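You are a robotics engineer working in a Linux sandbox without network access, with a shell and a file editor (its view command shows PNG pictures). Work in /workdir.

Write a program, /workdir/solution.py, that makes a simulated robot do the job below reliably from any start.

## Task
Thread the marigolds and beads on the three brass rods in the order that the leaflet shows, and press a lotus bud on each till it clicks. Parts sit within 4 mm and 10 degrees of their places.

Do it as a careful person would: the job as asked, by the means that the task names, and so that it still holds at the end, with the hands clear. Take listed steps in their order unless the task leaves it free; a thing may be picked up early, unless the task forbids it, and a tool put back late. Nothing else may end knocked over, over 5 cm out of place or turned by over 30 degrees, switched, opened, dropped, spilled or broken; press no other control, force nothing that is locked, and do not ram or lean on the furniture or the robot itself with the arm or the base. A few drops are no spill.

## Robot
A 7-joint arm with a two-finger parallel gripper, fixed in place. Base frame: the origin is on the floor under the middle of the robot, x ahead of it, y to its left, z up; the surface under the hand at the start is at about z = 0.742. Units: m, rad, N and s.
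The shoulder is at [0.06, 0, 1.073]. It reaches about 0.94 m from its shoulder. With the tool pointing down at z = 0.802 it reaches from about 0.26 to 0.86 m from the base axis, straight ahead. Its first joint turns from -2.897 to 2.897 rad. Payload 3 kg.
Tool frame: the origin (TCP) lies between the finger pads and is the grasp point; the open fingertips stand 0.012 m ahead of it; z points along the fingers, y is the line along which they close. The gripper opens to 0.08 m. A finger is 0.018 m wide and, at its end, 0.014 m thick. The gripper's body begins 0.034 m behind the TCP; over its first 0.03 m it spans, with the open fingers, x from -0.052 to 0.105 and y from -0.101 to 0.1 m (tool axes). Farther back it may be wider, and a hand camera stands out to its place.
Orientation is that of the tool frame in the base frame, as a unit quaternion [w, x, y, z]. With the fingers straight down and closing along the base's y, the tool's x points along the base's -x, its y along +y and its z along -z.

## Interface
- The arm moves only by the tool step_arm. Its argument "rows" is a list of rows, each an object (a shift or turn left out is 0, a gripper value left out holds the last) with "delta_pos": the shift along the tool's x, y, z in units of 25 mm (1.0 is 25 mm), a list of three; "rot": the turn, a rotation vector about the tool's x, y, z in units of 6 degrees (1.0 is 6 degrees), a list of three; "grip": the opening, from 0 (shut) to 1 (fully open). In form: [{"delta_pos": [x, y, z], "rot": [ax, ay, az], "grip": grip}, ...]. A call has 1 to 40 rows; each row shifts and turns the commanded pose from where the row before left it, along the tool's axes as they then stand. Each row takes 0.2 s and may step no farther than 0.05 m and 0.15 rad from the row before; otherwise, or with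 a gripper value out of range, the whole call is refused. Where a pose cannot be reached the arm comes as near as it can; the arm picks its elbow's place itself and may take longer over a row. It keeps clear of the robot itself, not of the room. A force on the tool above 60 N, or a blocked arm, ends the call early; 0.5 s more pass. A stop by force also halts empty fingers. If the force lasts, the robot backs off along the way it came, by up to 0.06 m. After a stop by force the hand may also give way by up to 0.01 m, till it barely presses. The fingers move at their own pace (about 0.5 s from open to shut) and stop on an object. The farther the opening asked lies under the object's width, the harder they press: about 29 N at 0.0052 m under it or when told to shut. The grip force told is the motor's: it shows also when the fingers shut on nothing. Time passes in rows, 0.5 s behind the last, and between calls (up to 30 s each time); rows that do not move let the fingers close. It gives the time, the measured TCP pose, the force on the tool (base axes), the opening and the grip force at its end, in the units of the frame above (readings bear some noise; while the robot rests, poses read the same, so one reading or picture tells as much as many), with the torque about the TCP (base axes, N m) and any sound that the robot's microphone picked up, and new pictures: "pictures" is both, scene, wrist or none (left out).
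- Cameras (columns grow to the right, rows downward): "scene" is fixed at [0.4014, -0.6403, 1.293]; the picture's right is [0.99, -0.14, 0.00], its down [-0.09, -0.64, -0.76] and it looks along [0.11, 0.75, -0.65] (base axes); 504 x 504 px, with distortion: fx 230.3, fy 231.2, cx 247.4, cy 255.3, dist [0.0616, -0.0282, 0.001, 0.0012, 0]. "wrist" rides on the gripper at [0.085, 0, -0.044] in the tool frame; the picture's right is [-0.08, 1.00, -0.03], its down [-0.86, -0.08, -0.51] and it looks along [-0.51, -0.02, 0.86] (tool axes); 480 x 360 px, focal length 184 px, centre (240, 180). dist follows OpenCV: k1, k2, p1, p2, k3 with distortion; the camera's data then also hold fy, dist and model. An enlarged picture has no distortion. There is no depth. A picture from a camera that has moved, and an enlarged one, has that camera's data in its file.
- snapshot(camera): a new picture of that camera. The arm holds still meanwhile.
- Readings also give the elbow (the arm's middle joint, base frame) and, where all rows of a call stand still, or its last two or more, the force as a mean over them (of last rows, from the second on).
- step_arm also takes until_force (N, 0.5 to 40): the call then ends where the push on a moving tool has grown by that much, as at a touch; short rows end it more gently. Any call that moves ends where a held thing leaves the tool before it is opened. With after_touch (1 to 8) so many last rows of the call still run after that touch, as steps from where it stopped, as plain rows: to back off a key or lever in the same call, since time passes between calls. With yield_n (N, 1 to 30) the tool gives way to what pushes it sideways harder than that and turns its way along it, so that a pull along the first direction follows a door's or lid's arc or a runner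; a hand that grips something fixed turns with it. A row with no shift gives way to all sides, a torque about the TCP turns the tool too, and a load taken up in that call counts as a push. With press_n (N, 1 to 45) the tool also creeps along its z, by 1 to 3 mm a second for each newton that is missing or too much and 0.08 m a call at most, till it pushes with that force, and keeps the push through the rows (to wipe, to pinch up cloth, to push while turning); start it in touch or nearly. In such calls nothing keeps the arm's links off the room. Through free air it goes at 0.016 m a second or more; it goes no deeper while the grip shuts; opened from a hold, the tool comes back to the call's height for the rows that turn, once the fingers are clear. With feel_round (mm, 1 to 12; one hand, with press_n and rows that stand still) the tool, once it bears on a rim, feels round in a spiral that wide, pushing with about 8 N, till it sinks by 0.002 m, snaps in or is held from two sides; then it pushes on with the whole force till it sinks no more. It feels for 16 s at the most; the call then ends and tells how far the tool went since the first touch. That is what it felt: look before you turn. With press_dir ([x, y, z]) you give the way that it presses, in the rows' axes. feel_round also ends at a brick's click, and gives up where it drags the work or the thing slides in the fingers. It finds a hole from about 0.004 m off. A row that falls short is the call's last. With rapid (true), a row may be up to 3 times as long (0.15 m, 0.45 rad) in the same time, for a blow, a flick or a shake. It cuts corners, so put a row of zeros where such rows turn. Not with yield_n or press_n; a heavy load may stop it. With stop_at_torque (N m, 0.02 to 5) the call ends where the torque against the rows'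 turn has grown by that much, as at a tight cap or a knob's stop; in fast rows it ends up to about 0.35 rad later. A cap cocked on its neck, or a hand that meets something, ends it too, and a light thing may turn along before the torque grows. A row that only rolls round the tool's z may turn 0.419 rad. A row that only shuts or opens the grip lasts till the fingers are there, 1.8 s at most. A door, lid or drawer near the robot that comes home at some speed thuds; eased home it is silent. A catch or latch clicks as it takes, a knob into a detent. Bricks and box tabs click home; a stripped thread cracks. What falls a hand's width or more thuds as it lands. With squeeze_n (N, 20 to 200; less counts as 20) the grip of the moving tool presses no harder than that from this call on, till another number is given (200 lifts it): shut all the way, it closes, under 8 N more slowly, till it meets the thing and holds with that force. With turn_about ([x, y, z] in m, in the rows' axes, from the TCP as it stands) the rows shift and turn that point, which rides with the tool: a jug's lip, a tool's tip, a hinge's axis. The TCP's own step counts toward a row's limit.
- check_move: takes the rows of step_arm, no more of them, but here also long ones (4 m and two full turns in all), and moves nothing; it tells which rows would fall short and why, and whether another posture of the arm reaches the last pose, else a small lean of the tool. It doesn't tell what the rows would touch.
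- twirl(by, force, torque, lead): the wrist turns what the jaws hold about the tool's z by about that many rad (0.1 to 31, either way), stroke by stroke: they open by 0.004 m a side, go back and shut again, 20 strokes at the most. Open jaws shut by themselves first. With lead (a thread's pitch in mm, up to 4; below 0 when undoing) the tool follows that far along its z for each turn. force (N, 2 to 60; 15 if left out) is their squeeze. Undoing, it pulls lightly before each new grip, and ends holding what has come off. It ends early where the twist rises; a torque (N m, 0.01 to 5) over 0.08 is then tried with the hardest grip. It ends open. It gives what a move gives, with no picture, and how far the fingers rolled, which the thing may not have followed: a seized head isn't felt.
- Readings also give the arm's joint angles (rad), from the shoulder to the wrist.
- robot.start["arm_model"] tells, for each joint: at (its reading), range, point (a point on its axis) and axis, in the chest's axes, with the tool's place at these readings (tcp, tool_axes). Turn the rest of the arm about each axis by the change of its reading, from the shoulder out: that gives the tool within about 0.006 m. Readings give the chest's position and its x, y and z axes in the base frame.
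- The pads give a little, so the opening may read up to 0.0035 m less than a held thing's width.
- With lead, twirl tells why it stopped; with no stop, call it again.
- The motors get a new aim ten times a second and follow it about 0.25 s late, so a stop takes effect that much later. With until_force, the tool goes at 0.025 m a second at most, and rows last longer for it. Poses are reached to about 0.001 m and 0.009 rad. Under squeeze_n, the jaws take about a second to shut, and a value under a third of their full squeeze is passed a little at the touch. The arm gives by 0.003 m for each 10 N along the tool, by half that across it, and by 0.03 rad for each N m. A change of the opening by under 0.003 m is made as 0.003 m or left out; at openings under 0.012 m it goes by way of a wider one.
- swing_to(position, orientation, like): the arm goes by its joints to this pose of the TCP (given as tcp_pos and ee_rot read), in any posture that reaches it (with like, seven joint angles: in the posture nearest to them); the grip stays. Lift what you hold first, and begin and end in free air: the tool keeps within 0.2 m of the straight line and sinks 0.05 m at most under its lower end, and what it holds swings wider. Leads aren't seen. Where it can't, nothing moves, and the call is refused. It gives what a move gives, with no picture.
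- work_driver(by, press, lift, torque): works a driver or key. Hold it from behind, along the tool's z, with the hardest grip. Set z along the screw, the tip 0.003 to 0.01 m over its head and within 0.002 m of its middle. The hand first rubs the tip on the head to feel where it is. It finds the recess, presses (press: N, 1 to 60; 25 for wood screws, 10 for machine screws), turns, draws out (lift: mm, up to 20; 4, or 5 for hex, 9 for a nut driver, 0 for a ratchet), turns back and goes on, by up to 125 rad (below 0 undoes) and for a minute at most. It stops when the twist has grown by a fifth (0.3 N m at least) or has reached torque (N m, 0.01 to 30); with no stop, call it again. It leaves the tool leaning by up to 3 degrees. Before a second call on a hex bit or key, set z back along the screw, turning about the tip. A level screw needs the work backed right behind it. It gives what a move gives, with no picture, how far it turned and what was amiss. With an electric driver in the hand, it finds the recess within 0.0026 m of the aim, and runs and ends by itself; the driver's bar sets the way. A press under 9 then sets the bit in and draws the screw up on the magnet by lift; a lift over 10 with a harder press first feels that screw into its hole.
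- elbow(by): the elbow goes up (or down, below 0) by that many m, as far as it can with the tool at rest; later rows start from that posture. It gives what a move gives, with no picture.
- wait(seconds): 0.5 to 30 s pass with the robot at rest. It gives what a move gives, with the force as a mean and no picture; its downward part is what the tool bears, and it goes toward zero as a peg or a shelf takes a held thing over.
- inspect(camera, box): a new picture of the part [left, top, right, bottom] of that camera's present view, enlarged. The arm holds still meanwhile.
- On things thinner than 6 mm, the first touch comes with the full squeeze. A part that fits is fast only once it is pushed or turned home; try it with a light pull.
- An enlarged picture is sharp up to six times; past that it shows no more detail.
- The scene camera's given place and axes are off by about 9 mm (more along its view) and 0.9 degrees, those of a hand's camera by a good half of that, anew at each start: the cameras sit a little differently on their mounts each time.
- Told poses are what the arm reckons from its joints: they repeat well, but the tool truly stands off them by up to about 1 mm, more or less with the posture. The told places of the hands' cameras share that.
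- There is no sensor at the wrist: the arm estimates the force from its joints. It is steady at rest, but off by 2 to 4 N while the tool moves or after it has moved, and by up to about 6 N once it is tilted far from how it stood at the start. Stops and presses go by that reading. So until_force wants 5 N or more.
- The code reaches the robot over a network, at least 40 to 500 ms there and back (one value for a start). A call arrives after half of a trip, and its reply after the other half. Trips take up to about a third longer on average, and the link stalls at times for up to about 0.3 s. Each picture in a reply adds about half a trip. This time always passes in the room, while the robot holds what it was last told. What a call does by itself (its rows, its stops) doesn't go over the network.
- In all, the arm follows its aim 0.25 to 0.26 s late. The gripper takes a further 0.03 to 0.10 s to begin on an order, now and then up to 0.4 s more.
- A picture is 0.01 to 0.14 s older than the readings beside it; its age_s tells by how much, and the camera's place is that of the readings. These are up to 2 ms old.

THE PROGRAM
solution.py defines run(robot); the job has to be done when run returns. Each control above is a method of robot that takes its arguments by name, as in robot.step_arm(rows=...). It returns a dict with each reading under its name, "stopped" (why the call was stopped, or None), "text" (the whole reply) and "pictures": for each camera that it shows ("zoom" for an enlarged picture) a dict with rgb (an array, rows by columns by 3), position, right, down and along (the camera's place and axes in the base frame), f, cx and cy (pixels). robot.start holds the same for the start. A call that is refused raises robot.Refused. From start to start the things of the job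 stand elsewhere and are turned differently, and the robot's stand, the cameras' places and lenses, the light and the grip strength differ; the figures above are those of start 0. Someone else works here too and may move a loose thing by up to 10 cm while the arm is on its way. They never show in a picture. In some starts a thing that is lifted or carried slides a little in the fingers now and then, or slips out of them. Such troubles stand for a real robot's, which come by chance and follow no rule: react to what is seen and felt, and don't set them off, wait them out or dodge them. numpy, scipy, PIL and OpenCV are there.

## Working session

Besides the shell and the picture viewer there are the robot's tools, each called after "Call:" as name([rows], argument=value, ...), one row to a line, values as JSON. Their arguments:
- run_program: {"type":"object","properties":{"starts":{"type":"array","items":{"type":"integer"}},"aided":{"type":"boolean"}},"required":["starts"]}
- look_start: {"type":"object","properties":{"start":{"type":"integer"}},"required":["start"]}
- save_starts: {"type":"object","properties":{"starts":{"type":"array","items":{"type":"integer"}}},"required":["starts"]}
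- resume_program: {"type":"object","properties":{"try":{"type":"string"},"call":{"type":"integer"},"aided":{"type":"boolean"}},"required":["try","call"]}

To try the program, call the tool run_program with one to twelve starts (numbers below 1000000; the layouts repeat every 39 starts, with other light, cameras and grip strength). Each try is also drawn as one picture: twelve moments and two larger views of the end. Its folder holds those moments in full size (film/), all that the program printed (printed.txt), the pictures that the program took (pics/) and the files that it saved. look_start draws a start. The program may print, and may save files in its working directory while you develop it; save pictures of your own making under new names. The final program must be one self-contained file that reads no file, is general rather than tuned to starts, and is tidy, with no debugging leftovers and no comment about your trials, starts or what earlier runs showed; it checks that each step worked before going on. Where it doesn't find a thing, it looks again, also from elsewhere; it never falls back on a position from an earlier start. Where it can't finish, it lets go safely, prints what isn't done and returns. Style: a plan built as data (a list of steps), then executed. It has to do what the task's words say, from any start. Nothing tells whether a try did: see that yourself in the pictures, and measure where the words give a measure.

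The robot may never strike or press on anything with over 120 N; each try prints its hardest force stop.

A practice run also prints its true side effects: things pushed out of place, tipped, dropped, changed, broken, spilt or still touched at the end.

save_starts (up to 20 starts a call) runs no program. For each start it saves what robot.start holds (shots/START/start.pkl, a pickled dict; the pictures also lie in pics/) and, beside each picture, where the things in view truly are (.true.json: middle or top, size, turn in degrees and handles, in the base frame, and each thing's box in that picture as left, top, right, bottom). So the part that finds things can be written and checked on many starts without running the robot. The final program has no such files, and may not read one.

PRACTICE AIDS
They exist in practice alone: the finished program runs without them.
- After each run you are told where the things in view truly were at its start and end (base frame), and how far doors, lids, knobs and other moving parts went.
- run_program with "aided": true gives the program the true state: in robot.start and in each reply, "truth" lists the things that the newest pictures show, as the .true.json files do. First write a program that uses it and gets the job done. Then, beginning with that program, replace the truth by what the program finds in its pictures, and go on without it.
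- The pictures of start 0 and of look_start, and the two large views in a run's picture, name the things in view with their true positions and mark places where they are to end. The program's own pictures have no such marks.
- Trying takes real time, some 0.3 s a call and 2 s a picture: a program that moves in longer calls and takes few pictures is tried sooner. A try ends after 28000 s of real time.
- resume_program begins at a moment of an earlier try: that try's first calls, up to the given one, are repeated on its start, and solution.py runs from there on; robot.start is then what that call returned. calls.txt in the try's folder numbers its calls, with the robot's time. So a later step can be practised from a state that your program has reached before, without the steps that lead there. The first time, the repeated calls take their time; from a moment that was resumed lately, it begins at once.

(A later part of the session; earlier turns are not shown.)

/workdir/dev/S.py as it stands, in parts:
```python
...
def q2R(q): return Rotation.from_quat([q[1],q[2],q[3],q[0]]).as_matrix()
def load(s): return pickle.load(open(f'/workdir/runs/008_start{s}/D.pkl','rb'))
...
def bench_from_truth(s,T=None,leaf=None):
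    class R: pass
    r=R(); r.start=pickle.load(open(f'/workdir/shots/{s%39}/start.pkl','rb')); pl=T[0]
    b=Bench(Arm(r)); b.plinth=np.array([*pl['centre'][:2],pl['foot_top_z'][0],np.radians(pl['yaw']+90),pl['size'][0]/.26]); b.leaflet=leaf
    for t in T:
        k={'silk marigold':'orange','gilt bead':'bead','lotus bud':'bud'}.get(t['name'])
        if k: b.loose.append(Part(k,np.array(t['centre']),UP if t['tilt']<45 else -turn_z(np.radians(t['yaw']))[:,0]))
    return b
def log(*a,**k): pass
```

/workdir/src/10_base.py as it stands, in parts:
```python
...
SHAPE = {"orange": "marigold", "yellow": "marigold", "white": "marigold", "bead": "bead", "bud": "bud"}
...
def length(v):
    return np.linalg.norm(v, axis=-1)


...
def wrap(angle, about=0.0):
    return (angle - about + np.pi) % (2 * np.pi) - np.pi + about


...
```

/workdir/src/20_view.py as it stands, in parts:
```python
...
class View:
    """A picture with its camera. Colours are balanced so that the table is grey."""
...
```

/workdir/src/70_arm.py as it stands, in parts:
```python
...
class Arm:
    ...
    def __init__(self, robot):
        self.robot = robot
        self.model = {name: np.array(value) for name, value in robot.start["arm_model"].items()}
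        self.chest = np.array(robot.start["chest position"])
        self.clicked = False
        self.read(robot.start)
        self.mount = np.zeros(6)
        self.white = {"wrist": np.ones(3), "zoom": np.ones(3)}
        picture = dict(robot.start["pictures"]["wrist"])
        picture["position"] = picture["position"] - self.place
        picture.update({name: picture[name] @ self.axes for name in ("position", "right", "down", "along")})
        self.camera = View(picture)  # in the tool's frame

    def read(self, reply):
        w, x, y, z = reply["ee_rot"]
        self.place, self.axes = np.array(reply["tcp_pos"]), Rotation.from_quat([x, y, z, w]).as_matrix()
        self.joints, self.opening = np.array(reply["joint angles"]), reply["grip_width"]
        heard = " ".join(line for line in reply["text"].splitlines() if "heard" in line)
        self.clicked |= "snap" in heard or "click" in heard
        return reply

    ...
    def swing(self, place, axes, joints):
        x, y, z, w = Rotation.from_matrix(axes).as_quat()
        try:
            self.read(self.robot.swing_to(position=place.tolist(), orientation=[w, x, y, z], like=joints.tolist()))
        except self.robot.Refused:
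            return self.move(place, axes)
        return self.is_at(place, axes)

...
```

```bash
cd /workdir && cat runs/010_start*/log.txt; cat >> dev/S.py <<'E'
def loadrun(d):
    L=pickle.load(open(f'/workdir/runs/{d}/log.pkl','rb')); return L
def pic(L,i):
    n,k,e=L['calls'][i]; name,p=next(iter(e['pictures'].items())); p=dict(p,rgb=cv2.imdecode(p['rgb'],1))
    j=i
    while j>=0 and 'ee_rot' not in L['calls'][j][2]: j-=1
    o=L['calls'][j][2] if j>=0 else L['start']; S=L['survey'] or dict(mount=np.zeros(6),white={})
    v=View(p,q2R(o['ee_rot']),S['mount'],S['white'].get(name,np.ones(3))); v.o=o; v.truth=e.get('truth'); return v
E
cat > dev/sv.py <<'E'
from S import *
import os
for d in sorted(glob.glob(f'runs/{sys.argv[1]}_start*')):
    L=loadrun(os.path.basename(d)); S=L['survey']
    if not S: print(d,'no survey'); continue
    T=list(L['start']['truth'])
    for n,k,e in L['calls'][:70]:
        for t in e.get('truth',[]):
            if not any(t['name']==u['name'] and length(np.subtract(t['centre'],u['centre']))<.005 for u in T): T.append(t)
    pl=T[0];tr=np.array([*pl['centre'][:2],pl['foot_top_z'][0],np.radians(pl['yaw']+90),pl['size'][0]/.26]); e=S['plinth']-tr; e[3]=wrap(e[3])
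    err=[min([length(c-t['centre']) for t in T if SHAPE[k] in t['name']]) for k,c,a in S['loose']]
    sw=[(e2['clock'],abs(np.subtract(e2['joint angles'],k['like'])).max(),length(np.subtract(e2['tcp_pos'],k['position']))) for n,k,e2 in L['calls'] if n=='swing_to']
    print(d[5:],(e*1000).round(1),len(err),'maxerr',round(max(err)*1000),'lying',sum(a[2]<.5 for k,c,a in S['loose']),'swing',np.max(sw,0)[1:].round(3),len(L['calls']),''.join(k[0] for st in S['order'] for k in st))
    pickle.dump(S,open(f"dev/survey/{int(d.split('start')[1])%39}.pkl",'wb'))
E
mkdir -p dev/survey; python dev/sv.py 010; head -12 runs/010_start7/calls.txt; wc -l src/*
```

```text
28 17s plinth [0.4425, -0.3027, 0.7413, -0.5476, 1.0536] [0.3, -3.2, 4.8, -10.6, -1.0, 2.2] [0.1671, 0.2441, 0.6166, 0.3636, 0.7626, 0.5227, 0.3418, 0.1493, 0.0752, 0.3034, 0.1508, 0.1911]
31 24s leaflet [0.7039, -0.3528, 0.7377, -0.056, 1.1257, 0.9805] 0.40159045725646125 [['orange', 'bead', 'yellow'], ['bead', 'yellow', 'bead', 'white', 'bead', 'orange'], ['orange', 'bead', 'yellow']]
47 36s survey {} 15
27 13s plinth [0.4794, -0.1406, 0.7355, -0.203, 1.0354] [-5.2, -5.2, -0.5, 12.7, -8.1, -17.0] [0.0731, 0.0361, 0.1476, 0.0717, 0.0758, 0.1776, 0.103, 0.1887, 0.2175, 0.0682, 0.0534, 0.0247]
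30 20s leaflet [0.7053, -0.1751, 0.7365, -0.1395, 1.07, 0.9988] 0.7047619047619048 [['orange', 'bead', 'yellow'], ['bead', 'yellow', 'bead', 'white', 'bead', 'orange'], ['orange', 'bead', 'yellow']]
46 31s survey {} 15
010_start7 [-0.5 -0.7  0.3 10.9 -4. ] 15 maxerr 7 lying 1 swing [0.397 0.002] 47 obybybwbooby
010_start8 [ -0.6   0.4   2.5   6.5 -10.7] 15 maxerr 8 lying 1 swing [0.349 0.002] 46 obybybwbooby
1 0.1 s snapshot
2 1.7 s swing_to
3 1.9 s snapshot
4 2.1 s inspect
5 4.2 s swing_to
6 4.4 s snapshot
7 6.2 s swing_to
8 6.3 s snapshot
9 6.6 s inspect
10 6.8 s inspect
11 7.0 s inspect
12 9.1 s swing_to
   73 src/10_base.py
   91 src/20_view.py
  137 src/30_fit.py
   70 src/40_plinth.py
   78 src/50_leaflet.py
  167 src/60_parts.py
  149 src/70_arm.py
  194 src/80_bench.py
  389 src/90_job.py
 1348 total
```

```bash
cd /workdir && wc -l src/*.py && cat src/10_base.py src/20_view.py src/30_fit.py
```

```text
   73 src/10_base.py
   91 src/20_view.py
  137 src/30_fit.py
   70 src/40_plinth.py
   78 src/50_leaflet.py
  167 src/60_parts.py
  149 src/70_arm.py
  194 src/80_bench.py
  389 src/90_job.py
 1348 total
"""Thread marigolds and beads on three rods as the leaflet shows, and cap each rod with a bud."""

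from collections import Counter
from dataclasses import dataclass

import cv2
import numpy as np
from scipy import ndimage
from scipy.optimize import least_squares
from scipy.spatial.transform import Rotation

UP = np.array([0.0, 0.0, 1.0])
SHOULDER = np.array([0.06, 0.0, 1.073])
ROUGH_TABLE = 0.742

# Sizes of the kit (m). All are multiplied by the scale that is measured on the plinth.
PLINTH = np.array([0.084, 0.26, 0.022])
ROD_PLACES = np.array([0.088, 0.0, -0.088])  # left, middle, right
ROD_HEIGHTS = np.array([0.1228, 0.191, 0.1228])
BOARD = 0.008
SOCKET_DEPTH = 0.012
HEIGHT = {"marigold": 0.036, "bead": 0.016, "bud": 0.050}
WIDTH = {"marigold": 0.049, "bead": 0.023, "bud": 0.029}
SHAPE = {"orange": "marigold", "yellow": "marigold", "white": "marigold", "bead": "bead", "bud": "bud"}


class GiveUp(Exception):
    """The job cannot be carried on."""


# ---------------------------------------------------------------- geometry

def unit(v):
    return v / np.maximum(np.linalg.norm(v, axis=-1, keepdims=True), 1e-12)


def length(v):
    return np.linalg.norm(v, axis=-1)


def turn(vector):
    return Rotation.from_rotvec(vector).as_matrix()


def turn_z(angle):
    return turn(np.multiply.outer(angle, UP))


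def wrap(angle, about=0.0):
    return (angle - about + np.pi) % (2 * np.pi) - np.pi + about


def azimuth(p):
    return np.arctan2(p[..., 1] - SHOULDER[1], p[..., 0] - SHOULDER[0])


def radius(p):
    return length(p[..., :2] - SHOULDER[:2])


def polar(angle, reach, height):
    return np.array([SHOULDER[0] + reach * np.cos(angle), reach * np.sin(angle), height])


def attitude(yaw, pitch=0.0):
    """Tool axes: fingers down and camera looking along yaw, then the fingers leant that way by pitch."""
    return turn_z(yaw) @ turn(np.multiply.outer(pitch, [0.0, -1.0, 0.0])) @ np.diag([-1.0, 1.0, -1.0])


def grid(*axes):
    return np.stack(np.meshgrid(*axes, indexing="ij"), -1)


# ---------------------------------------------------------------- pictures

class View:
    """A picture with its camera. Colours are balanced so that the table is grey."""

    def __init__(self, picture, tool=np.eye(3), mount=np.zeros(6), white=np.ones(3)):
        self.raw = np.asarray(picture["rgb"])
        self.size = np.array(self.raw.shape[1::-1])
        self.f = np.array([picture["f"], picture.get("fy") or picture["f"]])
        self.centre = np.array([picture["cx"], picture["cy"]])
        self.dist = np.array(picture.get("dist", np.zeros(5)), float)
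        self.told_place = np.array(picture["position"], float)
        self.told_axes = np.array([picture["right"], picture["down"], picture["along"]], float).T
        self.tool, self.white = tool, white
        self.remount(mount)

    def remount(self, mount):
        """Correct the told camera pose by a shift and a turn, both in tool axes."""
        self.place = self.told_place + self.tool @ mount[:3]
        self.axes = self.tool @ turn(mount[3:]) @ self.tool.T @ self.told_axes

    def project(self, points):
        local = (points - self.place) @ self.axes
        flat = local[..., :2] / np.maximum(local[..., 2:], 1e-4)
        if self.dist.any():
            r2 = np.minimum((flat ** 2).sum(-1, keepdims=True), 3.0)
            flat = flat * (1 + self.dist[0] * r2 + self.dist[1] * r2 ** 2)
        return flat * self.f + self.centre

    def rays(self, pixels):
        flat = (np.asarray(pixels, float) - self.centre) / self.f
        return unit(np.concatenate([flat, np.ones_like(flat[..., :1])], -1) @ self.axes.T)

    def at_height(self, pixels, height):
        rays = self.rays(pixels)
        return self.place + rays * (height - self.place[2]) / np.minimum(rays[..., 2:], -1e-3)

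    def pixels_per_metre(self, point):
        return self.f[0] / np.maximum((point - self.place) @ self.axes[:, 2], 1e-3)

    def shows(self, points, margin=2):
        pixels = self.project(points)
        return ((pixels > margin) & (pixels < self.size - margin)).all(-1)

    def colour(self, pixels):
        """Balanced colour (0 to about 1) at an array of pixel positions."""
        where = np.clip(pixels, -9, 9000).astype(np.float32).reshape(-1, pixels.shape[-2], 2) - 0.5
        rgb = cv2.remap(self.raw.astype(np.float32), where, None, cv2.INTER_LINEAR, borderMode=cv2.BORDER_REPLICATE)
        return rgb.reshape(*pixels.shape[:-1], 3) / (255 * self.white)

    def colour_of(self, points):
        return self.colour(self.project(points))

    def image(self, blur):
        return cv2.GaussianBlur(self.raw.astype(np.float32), (0, 0), blur) / (255 * self.white)

    def table_white(self, near):
        """Colour cast, from the table around a point."""
        span = np.linspace(-0.25, 0.25, 40)
        points = grid(near[0] + span, near[1] + span, [ROUGH_TABLE]).reshape(-1, 3)
        rgb = self.colour_of(points[self.shows(points)]) * self.white
        rgb = rgb[(rgb.max(1) < 0.98) & (rgb.min(1) > 0.12)]
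        casts = rgb / rgb.mean(1, keepdims=True)
        alike = length(casts[:, None] - casts[None]) < 0.03
        return casts[alike[alike.sum(1).argmax()]].mean(0)


def chroma(rgb):
    return np.moveaxis(rgb / (rgb.max(-1, keepdims=True) + 0.04), -1, 0)


def redness(rgb):
    r, g, b = chroma(rgb)
    return r - g - 1.2 * np.maximum(g - b, 0)


def goldness(rgb):
    r, g, b = chroma(rgb)
    return np.minimum(r, g) - b - 2 * np.maximum(g - r, 0)


def greenness(rgb):
    r, g, b = chroma(rgb)
    return g - np.maximum(r, b)


def pinkness(rgb):
    r, g, b = chroma(rgb)
    return np.minimum(r - g, 3 * (b - g) + 0.1)


# ---------------------------------------------------------------- fitting shapes to pictures

@dataclass
class Piece:
    """A convex piece of a thing. Its tint is a colour measure that steps down at its outline."""
    points: np.ndarray
    tint: callable
    noise: float = 0.0002  # how rough the outline is (m)
    samples: int = 48
    counts: callable = None  # tells which points of the outline can be relied on


def lathe(profile, sides=40):
    """Points of a turned shape, from (radius, height) pairs."""
    angles = np.linspace(0, 2 * np.pi, sides, endpoint=False)
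    return np.array([[r * np.cos(a), r * np.sin(a), h] for r, h in profile for a in angles])


def block(low, high):
    return grid(*zip(low, high)).reshape(-1, 3)


def outline(view, piece, place):
    """Evenly spread points of a piece's outline: on the piece, in the picture, and their normals."""
    pixels = view.project(place(piece.points))
    ring = cv2.convexHull(pixels.astype(np.float32), returnPoints=False)[:, 0]
    ring = np.append(ring, ring[0])
    sides = np.diff(pixels[ring], axis=0)
    run = np.append(0, np.cumsum(length(sides)))
    at = np.interp((np.arange(piece.samples) + 0.5) * run[-1] / piece.samples, run, np.arange(len(ring)))
    side, share = np.minimum(at.astype(int), len(sides) - 1), (at % 1)[:, None]
    points = piece.points[ring[side]] * (1 - share) + piece.points[ring[side + 1]] * share
    keep = view.shows(place(points), 4)
    if piece.counts:
        keep &= piece.counts(points)
    return points[keep], view.project(place(points[keep])), unit(sides[side[keep]])[:, ::-1] * [1, -1]


def find_edges(view, piece, place, reach):
    """Look for the piece's edge up to reach (m) either side of its outline."""
    points, pixels, normals = outline(view, piece, place)
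    if len(points) < 3:
        return None
    density = view.pixels_per_metre(place(points))
    span = max(reach * np.median(density), 2.0)
    width = max(span / 8, 1.0)
    offsets = np.arange(-span - 3 * width, span + 3 * width, 0.5)
    lines = pixels[:, None] + offsets[:, None] * normals[:, None]
    across = (normals[:, ::-1] * [1, -1])[:, None]
    tint = piece.tint(np.mean([view.colour(lines + k * across) for k in (-1.5, 0, 1.5)], axis=0))
    steps = -5 * width * ndimage.gaussian_filter1d(tint, 2 * width, axis=1, order=1, mode="nearest")
    steps = length(steps) if steps.ndim == 3 else steps
    best = (steps * np.where(abs(offsets) <= span, 1 - 0.5 * (offsets / span) ** 2, 0)).argmax(1)
    before, peak, after = (steps[np.arange(len(best)), np.clip(best + k, 0, len(offsets) - 1)] for k in (-1, 0, 1))
    shift = np.clip(0.5 * (after - before) / np.maximum(2 * peak - before - after, 1e-9), -1, 1)
    found = pixels + (offsets[best] + 0.5 * shift)[:, None] * normals
    clear = (peak > 0.06) & (peak >= before) & (peak >= after)
    return points, found, normals, clear / np.hypot(piece.noise * density, 0.5)


def fit_outlines(sightings, place, guess, spread, reaches):
    """Fit a pose to (view, piece) pairs. place(pose, points) sets the points out in the room.

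    Gives the pose and the share of the outlines on which an edge was seen.
    """
    guess = np.array(guess, float)
    pose = guess

    def misses(pose):
        return np.concatenate([((view.project(place(pose, points)) - found) * normals).sum(1) * weights
                               for view, (points, found, normals, weights) in edges])

    def residuals(change):
        miss = misses(guess + change * spread)
        return np.append(np.sign(miss) * np.sqrt(np.log1p((miss / slack) ** 2)) * slack / 2, change)

    for reach in reaches:
        edges = [(view, find_edges(view, piece, lambda p: place(pose, p), reach)) for view, piece in sightings]
        edges = [(view, edge) for view, edge in edges if edge is not None]
        if not edges:
            return guess, 0.0
        slack = max(1.0, reach / 0.001)
        pose = guess + least_squares(residuals, (pose - guess) / spread, method="lm", ftol=1e-4).x * spread
    weights = np.concatenate([edge[3] for _, edge in edges])
    return pose, np.mean((weights > 0) & (abs(misses(pose)) < 2.5))


def slide_outlines(view, pieces, place, span):
    """Slide the outlines over the picture by up to span (m). Gives the best shift (pixels) and its score."""
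    density = float(view.pixels_per_metre(place(pieces[0].points.mean(0))))
    far, blur = int(min(span * density, 200)), max(1.0, 0.00015 * density)
    image = view.image(blur)
    score = 0
    for piece in pieces:
        tint = np.atleast_3d(piece.tint(image))
        down, right = (np.pad(g * 2.5 * blur, ((far, far), (far, far), (0, 0))) for g in np.gradient(tint, axis=(0, 1)))
        _, pixels, normals = outline(view, piece, place)
        for (u, v), normal in zip(pixels.astype(int), normals):
            window = np.s_[v:v + 2 * far + 1, u:u + 2 * far + 1]
            step = -normal[0] * right[window] - normal[1] * down[window]
            step = length(step) if step.shape[2] > 1 else step[..., 0]
            score = score + np.tanh(step / 0.15) / len(pixels) / len(pieces)
    if np.ndim(score) == 0:
        return np.zeros(2), 0.0
    return np.array(np.unravel_index(score.argmax(), score.shape))[::-1] - far, score.max()


def find_mount(views):
    """How the hand's camera truly sits, from points that several of its pictures share."""
    sift = cv2.SIFT_create(900, contrastThreshold=0.01, enable_precise_upscale=True)
    marks = [sift.detectAndCompute(cv2.cvtColor(view.raw, cv2.COLOR_RGB2GRAY), None) for view in views]
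    pairs = []
    for i, (spots_a, looks_a) in enumerate(marks):
        for j, (spots_b, looks_b) in enumerate(marks[:i]):
            both = np.array([(spots_a[m.queryIdx].pt, spots_b[m.trainIdx].pt)
                             for m, rival in cv2.BFMatcher().knnMatch(looks_a, looks_b, k=2)
                             if m.distance < 0.7 * rival.distance]).reshape(-1, 2, 2) + 0.5
            pairs.append((views[i], views[j], both[length(both[:, 0] - both[:, 1]) > 3]))

    def misses(mount):
        for view in views:
            view.remount(mount)
        out = []
        for a, b, both in pairs:
            ray_a, ray_b, base = a.rays(both[:, 0]), b.rays(both[:, 1]), b.place - a.place
            lever = np.hypot(length(np.cross(base, ray_a)), length(np.cross(base, ray_b))) + 1e-9
            out.append(np.cross(ray_a, ray_b) @ base / lever * a.f[0])
        return np.concatenate(out)

    mount = np.zeros(6)
    for limit in (8, 2, 0.8):
        keep = abs(misses(mount)) < limit
        mount = least_squares(lambda m: np.append(misses(m)[keep], 10 * m), mount,
                              loss="cauchy", f_scale=limit / 4, x_scale=0.01).x
    return mount
```

```bash
cd /workdir && cat src/40_plinth.py src/50_leaflet.py
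```

```text
# ---------------------------------------------------------------- the plinth and its rods

def locate_plinth(views, near, span):
    """Best place (x, y, yaw) for the plinth's red top around a point, and how well it matches."""
    cell = 0.004
    offsets = np.arange(-span - 0.16, span + 0.16, cell)
    points = grid(near[0] + offsets, near[1] + offsets, [near[2] + 0.015])[:, :, 0]
    shown = [view.shows(points) for view in views]
    red = sum(np.clip(redness(view.colour_of(points)) / 0.15 - 0.6, 0, 1) * seen for view, seen in zip(views, shown))
    red = (red / np.maximum(sum(shown), 1)).astype(np.float32)
    around = grid(*[np.arange(-40, 41) * cell] * 2)
    allowed = (length(points[..., :2] - near[:2]) < span) & (radius(points) > 0.25) & (radius(points) < 0.8)
    best = (-1, None)
    for yaw in np.radians(np.arange(0, 180, 3)):
        beyond = (abs(around @ turn_z(yaw)[:2, :2]) - PLINTH[:2] / 2).max(-1)
        top, rim = beyond < 0, (beyond > 0.004) & (beyond < 0.024)
        match = cv2.filter2D(red, -1, (top / top.sum() - rim / rim.sum()).astype(np.float32)) * allowed
        spot = points[np.unravel_index(match.argmax(), match.shape)]
        if match.max() > best[0]:
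            best = (match.max(), np.array([spot[0], spot[1], wrap(2 * yaw, 2 * azimuth(spot)) / 2]))
    return best[1], best[0]


def on_plinth(pose, points):
    """Points of the plinth in the room. Its pose is x, y, the table's height, yaw and scale."""
    return pose[:3] + pose[4] * points @ turn_z(pose[3]).T


def brightness(rgb):
    return np.log(rgb[..., :2].mean(-1) + 0.05)


def contrast(rgb):
    r, g, b = chroma(rgb)
    return np.stack([r - g, g - b, 0.4 * brightness(rgb)], -1)


def sight_tip(view, near, scale, bare, span):
    """Pixel of a rod's tip that is expected near a point, and how sure that is (0 to 1)."""
    cone = [(ROD_RADIUS, -bare), (ROD_RADIUS, -ROD_TAPER), (ROD_END, 0)]
    pieces = [Piece(lathe(cone), contrast, counts=lambda p: (p[:, 2] > 1e-4 - bare) & (p[:, 2] < -ROD_TAPER)),
              Piece(lathe(cone[1:]), contrast, counts=lambda p: (p[:, 2] > 1e-4 - ROD_TAPER) & (p[:, 2] < -1e-4)),
              Piece(lathe(cone[2:]), brightness, samples=24, counts=lambda p: p @ (view.place - near) > 0)]
    shift, score = slide_outlines(view, pieces, lambda p: near + scale * p, span)
    tip = view.at_height(view.project(near) + shift, near[2])
    shift, _ = fit_outlines([(view, piece) for piece in pieces], lambda d, p: tip + view.axes[:, :2] @ d + scale * p,
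                            np.zeros(2), 0.002, (0.0005,))
    return view.project(tip + view.axes[:, :2] @ shift), score


def fit_rods(sightings, pose, mount):
    """Refine the plinth's pose and the camera's mount from (view, rod, pixel) sightings of the tips."""
    def misses(x):
        out = []
        for view, rod, pixel in sightings:
            view.remount(x[5:])
            tip = on_plinth(x[:5], ROD_TIPS[rod])
            out.append((view.project(tip) - pixel) / view.pixels_per_metre(tip) / 0.00025)
        return np.append(out, (x[5:] - mount) / np.repeat([0.0008, 0.002], 3))

    fit = least_squares(misses, np.append(pose, mount), loss="soft_l1", f_scale=2)
    fit = least_squares(misses, fit.x, loss="cauchy", f_scale=3)
    return fit.x[:5], fit.x[5:], 0.00025 * length(fit.fun[:-6].reshape(-1, 2))


ROD_RADIUS, ROD_TAPER, ROD_END = 0.0025, 0.005, 0.001
ROD_TIPS = np.c_[np.zeros(3), ROD_PLACES, ROD_HEIGHTS]
SLAB = Piece(block(PLINTH * [-0.5, -0.5, 0], PLINTH * [0.5, 0.5, 1]), lambda rgb: np.clip(redness(rgb), 0.03, 0.3), noise=0.0008, samples=80)


# ---------------------------------------------------------------- the leaflet

SHEET = Piece(block([-0.21, 0, 0], [0.21, 0.297, 0]), contrast, noise=0.001, samples=80)
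PANEL = Piece(block([0.009, 0.016, 0], [0.193, 0.075, 0]), redness, noise=0.001)  # the maroon plan view
LEAN = 1.1


def on_sheet(pose, points):
    """Points (across, up) of the sheet in the room. Its pose is its foot's middle, yaw, lean and scale."""
    across, up = np.array([0, -1.0, 0]), np.array([np.cos(pose[4]), 0, np.sin(pose[4])])
    return pose[:3] + pose[5] * points[..., :2] @ np.array([across, up]) @ turn_z(pose[3]).T


def find_leaflet(views, plinth):
    """The leaflet's pose, found by its maroon panel, and the share of its outline that was seen."""
    inside = grid(np.linspace(0.018, 0.184, 8), [0.022, 0.069]).reshape(-1, 2)
    outside = np.r_[grid(np.linspace(0, 0.2, 5), [0.003, 0.09]).reshape(-1, 2),
                    grid([-0.005, 0.207], [0.03, 0.045, 0.06]).reshape(-1, 2)]
    feet = plinth[:3] + grid(*[np.arange(-0.5, 0.5, 0.01)] * 2, [0]).reshape(-1, 1, 3)
    feet = feet[length(feet[:, 0] - plinth[:3]) > 0.08]
    best = (-np.inf, None)
    for yaw in plinth[3] + np.radians(np.arange(-48, 49, 6)):
        stance = np.array([0, 0, 0, yaw, LEAN, 1])
        match = 0
        for view in views:
            for points, sign in ((feet + on_sheet(stance, inside), 1), (feet + on_sheet(stance, outside), -1)):
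                match += sign * ((redness(view.colour_of(points)) > 0.2) & view.shows(points)).mean(1)
        if match.max() > best[0]:
            best = (match.max(), np.append(feet[match.argmax(), 0], stance[3:]))
    pose, _ = fit_outlines([(view, PANEL) for view in views], on_sheet, best[1],
                           np.array([0.02, 0.02, 0.002, 0.1, 0.02, 0.02]), (0.015, 0.006))
    return fit_outlines([(view, piece) for view in views for piece in (PANEL, SHEET)], on_sheet, pose,
                        np.array([0.02, 0.02, 0.002, 0.1, 0.05, 0.05]), (0.01, 0.004))


INKS = {"orange": (0.55, 0.28), "yellow": (0.22, 0.62), "white": (0.02, 0.03), "bead": (0.28, 0.40)}
FINISHED_PICTURE = np.array([-0.10, 0.05])


def blobs(mask, least):
    """Middles (row, column) of a mask's patches of at least that many cells, the largest first."""
    _, _, stats, middles = cv2.connectedComponentsWithStats(mask.astype(np.uint8))
    return [middles[k, ::-1] for k in 1 + np.argsort(-stats[1:, 4]) if stats[k, 4] >= least]


def read_order(view, leaflet):
    """The kinds of parts on each rod of the leaflet's finished picture, from the bottom up; None if unclear."""
    cell = 0.0004
    page = FINISHED_PICTURE + grid(np.arange(-0.07, 0.07, cell), np.arange(-0.04, 0.046, cell))
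    rgb = view.colour_of(on_sheet(leaflet, page))
    paper = np.median(rgb, axis=(0, 1))
    rgb = cv2.GaussianBlur(rgb / paper, (0, 0), 1.5)
    buds = blobs((pinkness(rgb) > 0.3) & (rgb[..., 0] > 0.6), 40)
    if len(buds) < 3:
        return None
    buds = sorted((page[0, 0] + cell * middle for middle in buds[:3]), key=lambda bud: bud[0])
    drawn = (buds[2][0] - buds[0][0]) / (ROD_PLACES[0] - ROD_PLACES[2])

    def best_below(bud, depth, room):
        """The least mismatch for the stack under a depth, with its kinds."""
        if room < 0.003:
            return (0.0 if room > -0.003 else np.inf), []
        options = []
        for shape in ("marigold", "bead"):
            spots = grid(*[[-0.2, 0, 0.2]] * 2) * [WIDTH[shape], HEIGHT[shape]] - [0, depth + HEIGHT[shape] / 2]
            ink = contrast(view.colour_of(on_sheet(leaflet, bud + drawn * spots)) / paper)[..., :2]
            miss, kind = min((length(ink - INKS[k]).mean(), k) for k in INKS if SHAPE[k] == shape)
            rest, kinds = best_below(bud, depth + HEIGHT[shape], room - HEIGHT[shape])
            options.append((rest + miss * HEIGHT[shape], kinds + [kind]))
        return min(options)

    rooms = ROD_HEIGHTS - PLINTH[2] - SOCKET_DEPTH
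    stacks = [best_below(bud, 0.029, room) for bud, room in zip(buds, rooms)]
    if any(miss > 0.15 * room for (miss, _), room in zip(stacks, rooms)):
        return None
    return [kinds for _, kinds in stacks]
```

```bash
cd /workdir && cat src/60_parts.py src/70_arm.py
```

```text
# ---------------------------------------------------------------- loose parts

@dataclass(eq=False)
class Part:
    kind: str
    centre: np.ndarray
    axis: np.ndarray  # points up once the part is on its rod
    setbacks: int = 0

    @property
    def shape(self):
        return SHAPE[self.kind]


def upright_to(axis):
    """The shortest turn that takes the vertical to an axis."""
    hinge = np.cross(UP, axis + [1e-9, 0, 0])
    return turn(unit(hinge) * np.arctan2(length(hinge), axis[..., 2])[..., None])


def peaks(score, least, apart):
    """Cells where a score has its local tops, the highest first."""
    score = ndimage.gaussian_filter(score, 1)
    tops = np.argwhere((score == ndimage.maximum_filter(score, 2 * apart + 1)) & (score > least))
    kept = []
    for top in sorted(tops, key=lambda cell: -score[tuple(cell)]):
        if all(length(top - other) > apart for other in kept):
            kept.append(top)
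    return [tuple(top) for top in kept]


def cover(view, points):
    """Mask of what a convex set of points hides in a picture."""
    mask = np.zeros(view.raw.shape[:2], np.uint8)
    points = points[(points - view.place) @ view.axes[:, 2] > 0.01]
    if len(points) > 2:
        cv2.fillConvexPoly(mask, cv2.convexHull(np.clip(view.project(points), -3e4, 3e4).astype(np.int32)), 1)
    return mask > 0


QUARTER = np.linspace(0, np.pi / 2, 7)
BEAD_BODY = lathe([(0.0062 + 0.0053 * np.cos(a), side * (0.0027 + 0.0053 * np.sin(a))) for a in QUARTER for side in (1, -1)])
BUD_BODY = lathe([(0.008, -0.0135), (0.0122, -0.009), (0.0142, -0.002), (0.0128, 0.006), (0.007, 0.016), (0.001, 0.025)])
BUD_SOCKET = lathe([(0.009, -0.025), (0.009, -0.0135)])


def bud_pose(view, near, table, scale):
    """Centre and axis of the bud seen near a point: it stands, or lies pointing any way."""
    image = view.image(1)
    pink, green = redness(image) > 0.17, greenness(image) > 0.12
    around = cover(view, near + block([-0.035] * 3, [0.035] * 3))
    best = (-np.inf, None, None)
    for axis in [UP, *turn_z(np.radians(np.arange(0, 360, 15)))[:, :, 0]]:
        height = table + scale * (BOARD + HEIGHT["bud"] / 2 if axis[2] else WIDTH["bud"] / 2)
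        centre = view.at_height(view.project(near), height + 0.004 * axis[2]) - 0.004 * axis
        body, socket = (cover(view, centre + scale * piece @ upright_to(axis).T) for piece in (BUD_BODY, BUD_SOCKET))
        match = 2 * ((body & pink) | (socket & green)).sum() - (body | socket).sum()
        if match > best[0]:
            best = (match, centre, axis)
    return best[1:]


def find_parts(view, plinth, hidden):
    """Rough poses of the loose parts in a picture, leaving out the pixels under the mask hidden."""
    cell, table, scale = 0.001, plinth[2], plinth[4]
    corners = view.at_height(grid([0, view.size[0]], [0, view.size[1]]).reshape(-1, 2), table)
    middle = view.at_height(view.centre, table)
    low, high = np.maximum(corners.min(0), middle - 0.35), np.minimum(corners.max(0), middle + 0.35)
    points = grid(np.arange(low[0], high[0], cell), np.arange(low[1], high[1], cell), [table + 0.02])[:, :, 0]
    pixels = view.project(points)
    columns, rows = np.moveaxis(np.clip(pixels, 0, view.size - 1).astype(int), -1, 0)
    shown = view.shows(points) & ~hidden[rows, columns]
    rgb = cv2.GaussianBlur(view.colour(pixels), (0, 0), 0.7)
    r, g, b = chroma(rgb)

    def share(mask, inner, outer):
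        reach = length(grid(*[np.arange(-int(outer / cell) - 3, int(outer / cell) + 4) * cell / scale] * 2))
        ring = ((reach >= inner) & (reach <= outer)).astype(np.float32)
        return cv2.filter2D((mask & shown).astype(np.float32), -1, ring / ring.sum(), borderType=cv2.BORDER_CONSTANT)

    def at(spot, height):
        return view.at_height(pixels[spot], table + scale * height)

    green, gold = greenness(rgb) > 0.13, goldness(rgb) > 0.3
    on_slab = cover(view, on_plinth(plinth, SLAB.points * [1.2, 1.06, 1]))[rows, columns]
    pink = np.where(on_slab, pinkness(rgb) > 0.45, (redness(rgb) > 0.3) & (g < b + 0.06))
    plain = share((abs(r - g) < 0.35) & (abs(g - b) < 0.3) & ~green, 0.03, 0.045) > 0.25
    ground = ndimage.uniform_filter(rgb[..., 1], 5)
    ruffled = ndimage.uniform_filter(abs(rgb[..., 1] - ground), 5) > 0.015 * ground
    petals = {"orange": (r - b > 0.6) & (g < 0.64 * r) & (g > b + 0.08), "yellow": (r - b > 0.55) & (g >= 0.64 * r),
              "white": (abs(r - b) < 0.3) & (abs(r - g) < 0.15) & ruffled}
    parts = []
    blooms = {kind: share(mask, 0.008, 0.016) for kind, mask in petals.items()}
    for spot in peaks((share(green, 0.003, 0.0055) - 2 * share(green, 0.009, 0.012)) * plain, 0.4, 20):
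        centre = at(spot, BOARD / 2 + HEIGHT["marigold"]) - UP * scale * HEIGHT["marigold"] / 2
        body = view.at_height(view.project(centre + 0.006 * UP), table + 0.02)
        body = tuple(np.clip((body - low)[:2] / cell, 0, np.subtract(shown.shape, 1)).astype(int))
        kind = max(blooms, key=lambda k: blooms[k][body])
        if blooms[kind][body] > 0.55 and share(pink, 0, 0.025)[spot] < 0.03:
            parts.append(Part(kind, centre, UP))
    for spot in peaks((share(pink, 0, 0.011) - share(pink, 0.026, 0.03)) * plain, 0.35, 20):
        parts.append(Part("bud", *bud_pose(view, points[spot], table, scale)))
    gold &= share(share(petals["orange"] | petals["yellow"] | green, 0, 0.019) > 0.85, 0, 0.021) < 1e-3
    for spot in peaks((share(gold, 0.003, 0.011) - 1.5 * share(gold, 0.016, 0.02)) * plain, 0.35, 14):
        parts.append(Part("bead", at(spot, (BOARD + HEIGHT["bead"]) / 2), UP))
    margin = 0.02 * view.pixels_per_metre(middle)
    return [part for part in parts if view.shows(part.centre, margin)]


def capped(tint, low, high):
    return lambda rgb: np.clip(tint(rgb), low, high)


def saturation(rgb):
    r, _, b = chroma(rgb)
    return r - b


BLOOM = lathe([(0.0228 * np.cos(a), side * 0.0172 * np.sin(a)) for a in QUARTER for side in (1, -1)])
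EYELET = lathe([(0.0056, 0.0158), (0.0056, 0.018)])


def pieces_of(kind, towards):
    """The pieces by which a part is measured, seen from a direction (in the part's own axes)."""
    if kind == "bead":
        return [Piece(BEAD_BODY, capped(saturation, 0.1, 0.6))]
    if kind == "bud":
        def beside_body(points):
            offset = points - [0, 0, -0.002]
            return (points[:, 2] < -0.016) & ((length(np.cross(offset, towards)) > 0.0155) | (offset @ towards > 0))
        return [Piece(BUD_BODY, capped(redness, 0, 0.5), noise=0.0005),
                Piece(BUD_SOCKET, capped(greenness, -0.1, 0.25), counts=beside_body)]
    bloom = Piece(BLOOM, contrast if kind == "white" else capped(saturation, 0.3, 0.8), noise=0.0015)
    return [bloom, Piece(EYELET * [1, 1, np.sign(towards[2])], capped(greenness, -0.1, 0.25))]


def measure_part(views, part, scale, spread, reaches, frame=np.eye(3)):
    """The part's pose as the views show it, and the share of its outline that was seen.

    spread tells how far it may have shifted (three values) and tilted (two), along the frame's axes.
    """
    axes = upright_to(part.axis)

    def tilt(change):
        return turn(axes @ frame[:, :2] @ change[3:5]) @ axes

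    def place(change, points):
        return part.centre + frame @ change[:3] + scale * (1 + change[5]) * points @ tilt(change).T

    sightings = [(view, piece) for view in views for piece in pieces_of(part.kind, unit(view.place - part.centre) @ axes)]
    change, seen = fit_outlines(sightings, place, np.zeros(6), np.append(spread, 0.004), reaches)
    return Part(part.kind, part.centre + frame @ change[:3], tilt(change)[:, 2]), seen


def find_clutter(view, near, table):
    """Spheres (x, y, z, radius) over the boards and the cloth that lie around a point."""
    offsets = np.arange(-0.15, 0.15, 0.005)
    points = grid(near[0] + offsets, near[1] + offsets, [table + BOARD])[:, :, 0]
    r, g, b = chroma(cv2.blur(view.colour_of(points), (2, 2)))
    wood = (r - b > 0.12) & (r - g > 0.06) & (r - g < 0.4) & (g - b < 0.3) & (length(points - near) < 0.07)
    spheres = []
    for mask, least, size in ((wood, 3, BOARD / 2), (g - r > 0.15, 6, 0.02)):
        spots = points[ndimage.binary_opening(mask & view.shows(points), np.ones((least, least)))]
        spheres.append(np.c_[spots[:, :2], np.full((len(spots), 2), [table + size, size])])
    return np.concatenate(spheres)


# ---------------------------------------------------------------- the arm

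class Arm:
    """The robot's motions, readings and hand camera."""

    def __init__(self, robot):
        self.robot = robot
        self.model = {name: np.array(value) for name, value in robot.start["arm_model"].items()}
        self.chest = np.array(robot.start["chest position"])
        self.clicked = False
        self.read(robot.start)
        self.mount = np.zeros(6)
        self.white = {"wrist": np.ones(3), "zoom": np.ones(3)}
        picture = dict(robot.start["pictures"]["wrist"])
        picture["position"] = picture["position"] - self.place
        picture.update({name: picture[name] @ self.axes for name in ("position", "right", "down", "along")})
        self.camera = View(picture)  # in the tool's frame

    def read(self, reply):
        w, x, y, z = reply["ee_rot"]
        self.place, self.axes = np.array(reply["tcp_pos"]), Rotation.from_quat([x, y, z, w]).as_matrix()
        self.joints, self.opening = np.array(reply["joint angles"]), reply["grip_width"]
        heard = " ".join(line for line in reply["text"].splitlines() if "heard" in line)
        self.clicked |= "snap" in heard or "click" in heard
        return reply

    def view(self, reply, name):
        return View(reply["pictures"][name], self.axes, self.mount, self.white[name])

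    def snapshot(self):
        return self.view(self.robot.snapshot(camera="wrist"), "wrist")

    def zoom(self, point, around):
        """An enlarged picture of what lies within a distance around a point."""
        point = (point - self.place) @ self.axes - self.mount[:3]
        half = np.clip(around * self.camera.pixels_per_metre(point), 30, 178)
        middle = np.clip(self.camera.project(point), half / 2, self.camera.size - half / 2)
        box = np.r_[np.maximum(middle - half, 0), np.minimum(middle + half, self.camera.size)]
        return self.view(self.robot.inspect(camera="wrist", box=[int(edge) for edge in box]), "zoom")

    def chain(self, joints):
        """For rows of joint angles: each joint's point and axis, and the tool's place and axes."""
        axes, shift = np.eye(3)[None], np.tile(self.chest, (len(joints), 1))
        points, hinges = [], []
        for point, hinge, angle in zip(self.model["point"], self.model["axis"], (joints - self.model["at"]).T):
            points.append(shift + axes @ point)
            axes = axes @ turn(np.outer(angle, hinge))
            hinges.append(axes @ hinge)
            shift = points[-1] - axes @ point
        return np.stack(points, 1), np.stack(hinges, 1), shift + axes @ self.model["tcp"], axes @ self.model["tool_axes"]

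    def postures(self, places, axes):
        """Elbow-up joint angles for rows of tool poses, and how strained each is (inf: out of reach)."""
        middle, half = self.model["range"].mean(1), np.ptp(self.model["range"], axis=1) / 2
        joints = np.tile([0, 0.3, 0, 2.0, 0, 0.9, 0], (len(places), 1))
        joints[:, 0] = azimuth(places)
        joints[:, 6] = wrap(azimuth(places) - heading(axes), middle[6])
        for _ in range(14):
            points, hinges, place, tool = self.chain(joints)
            miss = np.c_[places - place, 0.2 * Rotation.from_matrix(axes @ tool.transpose(0, 2, 1)).as_rotvec()]
            rates = np.concatenate([np.cross(hinges, place[:, None] - points), 0.2 * hinges], -1)
            wanted = np.clip(joints, middle - half + 0.2, middle + half - 0.2)
            pull = np.where(wanted != joints, 0.05, 0)
            wanted[:, 2], pull[:, 2] = 0, 1e-4
            normal = rates @ rates.transpose(0, 2, 1) + (pull + 1e-4)[:, None] * np.eye(7)
            step = np.linalg.solve(normal, rates @ miss[..., None] + (pull * (wanted - joints))[..., None])[..., 0]
            joints = joints + step / np.maximum(abs(step).max(1, keepdims=True) / 0.5, 1)
        margin = half - abs(joints - middle)
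        stretch = length(points[:, 4] - SHOULDER)
        strain = joints[:, 2] ** 2 + 0.2 * joints[:, 4] ** 2 + np.exp(1 - margin / 0.2).sum(1) + np.exp((stretch - 0.7) / 0.015)
        return joints, np.where((length(miss) < 0.004) & (margin.min(1) > 0.1) & (stretch < 0.7165), strain, np.inf)

    def swing(self, place, axes, joints):
        x, y, z, w = Rotation.from_matrix(axes).as_quat()
        try:
            self.read(self.robot.swing_to(position=place.tolist(), orientation=[w, x, y, z], like=joints.tolist()))
        except self.robot.Refused:
            return self.move(place, axes)
        return self.is_at(place, axes)

    def is_at(self, place, axes):
        return length(self.place - place) < 0.004 and Rotation.from_matrix(self.axes.T @ axes).magnitude() < 0.04

    def move(self, place, axes=None, pace=0.035, **options):
        """Go straight to a pose, by at most pace (m) a row. Tells whether the tool got there."""
        axes = self.axes if axes is None else axes
        shift, twist = place - self.place, Rotation.from_matrix(self.axes.T @ axes).as_rotvec()
        count = int(np.clip(np.ceil(max(length(shift) / pace, length(twist) / 0.12)), 1, 40))
        rows = [{"delta_pos": (shift / count @ self.axes @ turn(twist * k / count) / 0.025).tolist(),
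                 "rot": (twist / count / np.radians(6)).tolist()} for k in range(count)]
        reply = self.read(self.robot.step_arm(rows=rows, **options))
        return not reply["stopped"] and self.is_at(place, axes)

    def feel(self, place, axes=None, force=6):
        """Go slowly, and stop at a touch."""
        return self.move(place, axes, pace=0.004, until_force=force)

    def rise(self, height):
        if self.place[2] < height - 0.002:
            self.move(np.append(self.place[:2], height))

    def jaws(self, opening, **options):
        self.read(self.robot.step_arm(rows=[{"grip": float(np.clip(opening / 0.08, 0, 1))}], **options))


def heading(axes):
    """The yaw of a tool attitude once its lean is taken out."""
    return np.arctan2(-axes[..., 1, 0] - axes[..., 0, 1], axes[..., 1, 1] - axes[..., 0, 0])


def hand_boxes(opening):
    """Boxes (low, high) around the hand in tool axes: the fingertips first."""
    gap = opening / 2
    return np.array([[[-0.009, gap, -0.010], [0.009, gap + 0.014, 0.012]],
                     [[-0.009, -gap - 0.014, -0.010], [0.009, -gap, 0.012]],
                     [[-0.011, gap, -0.034], [0.011, gap + 0.026, -0.012]],
                     [[-0.011, -gap - 0.026, -0.034], [0.011, -gap, -0.012]],
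                     [[-0.034, -0.102, -0.155], [0.032, 0.102, -0.034]],  # body
                     [[-0.053, -0.020, -0.100], [0.000, 0.020, -0.044]],  # bracket
                     [[0.000, -0.020, -0.100], [0.090, 0.020, -0.044]],  # camera
                     [[0.080, -0.022, -0.100], [0.115, 0.022, -0.055]],
                     [[-0.046, -0.046, -0.290], [0.046, 0.046, -0.100]]])  # wrist


def hand_clearance(places, axes, opening, spheres):
    """For rows of tool poses, the gap between the hand and the nearest of some spheres."""
    gaps = np.full(len(places), 0.2)
    if len(spheres):
        local = ((spheres[:, :3] - places[:, None]) @ axes).astype(np.float32)
        for low, high in hand_boxes(opening).astype(np.float32):
            outside = np.maximum(np.maximum(low - local, local - high), 0)
            gaps = np.minimum(gaps, (np.sqrt(np.einsum("nmk,nmk->nm", outside, outside)) - spheres[:, 3]).min(1))
    return gaps


def link_clearance(points, hinges, spheres, floor):
    """For rows of joint points and axes, the gap between the wrist or forearm and the spheres or the table."""
    wrist, forearm = points[:, 4], unit(points[:, 3] - points[:, 4])
    spots = np.stack([wrist + along * forearm + aside * hinges[:, 5]
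                      for along, aside in ((0, 0), (0, 0.07), (0.07, 0.06), (0.16, 0.02), (0.24, 0))], 1)
    gaps = (length(spots[:, :, None] - spheres[:, :3]) - spheres[:, 3]).min((1, 2))
    return np.minimum(gaps, spots[..., 2].min(1) - floor) - 0.068


def lowest(axes, boxes):
    """For rows of tool axes, how far some of the hand's boxes reach below the TCP."""
    return -(axes[:, 2] @ np.concatenate([block(*box) for box in boxes]).T).min(1)
```

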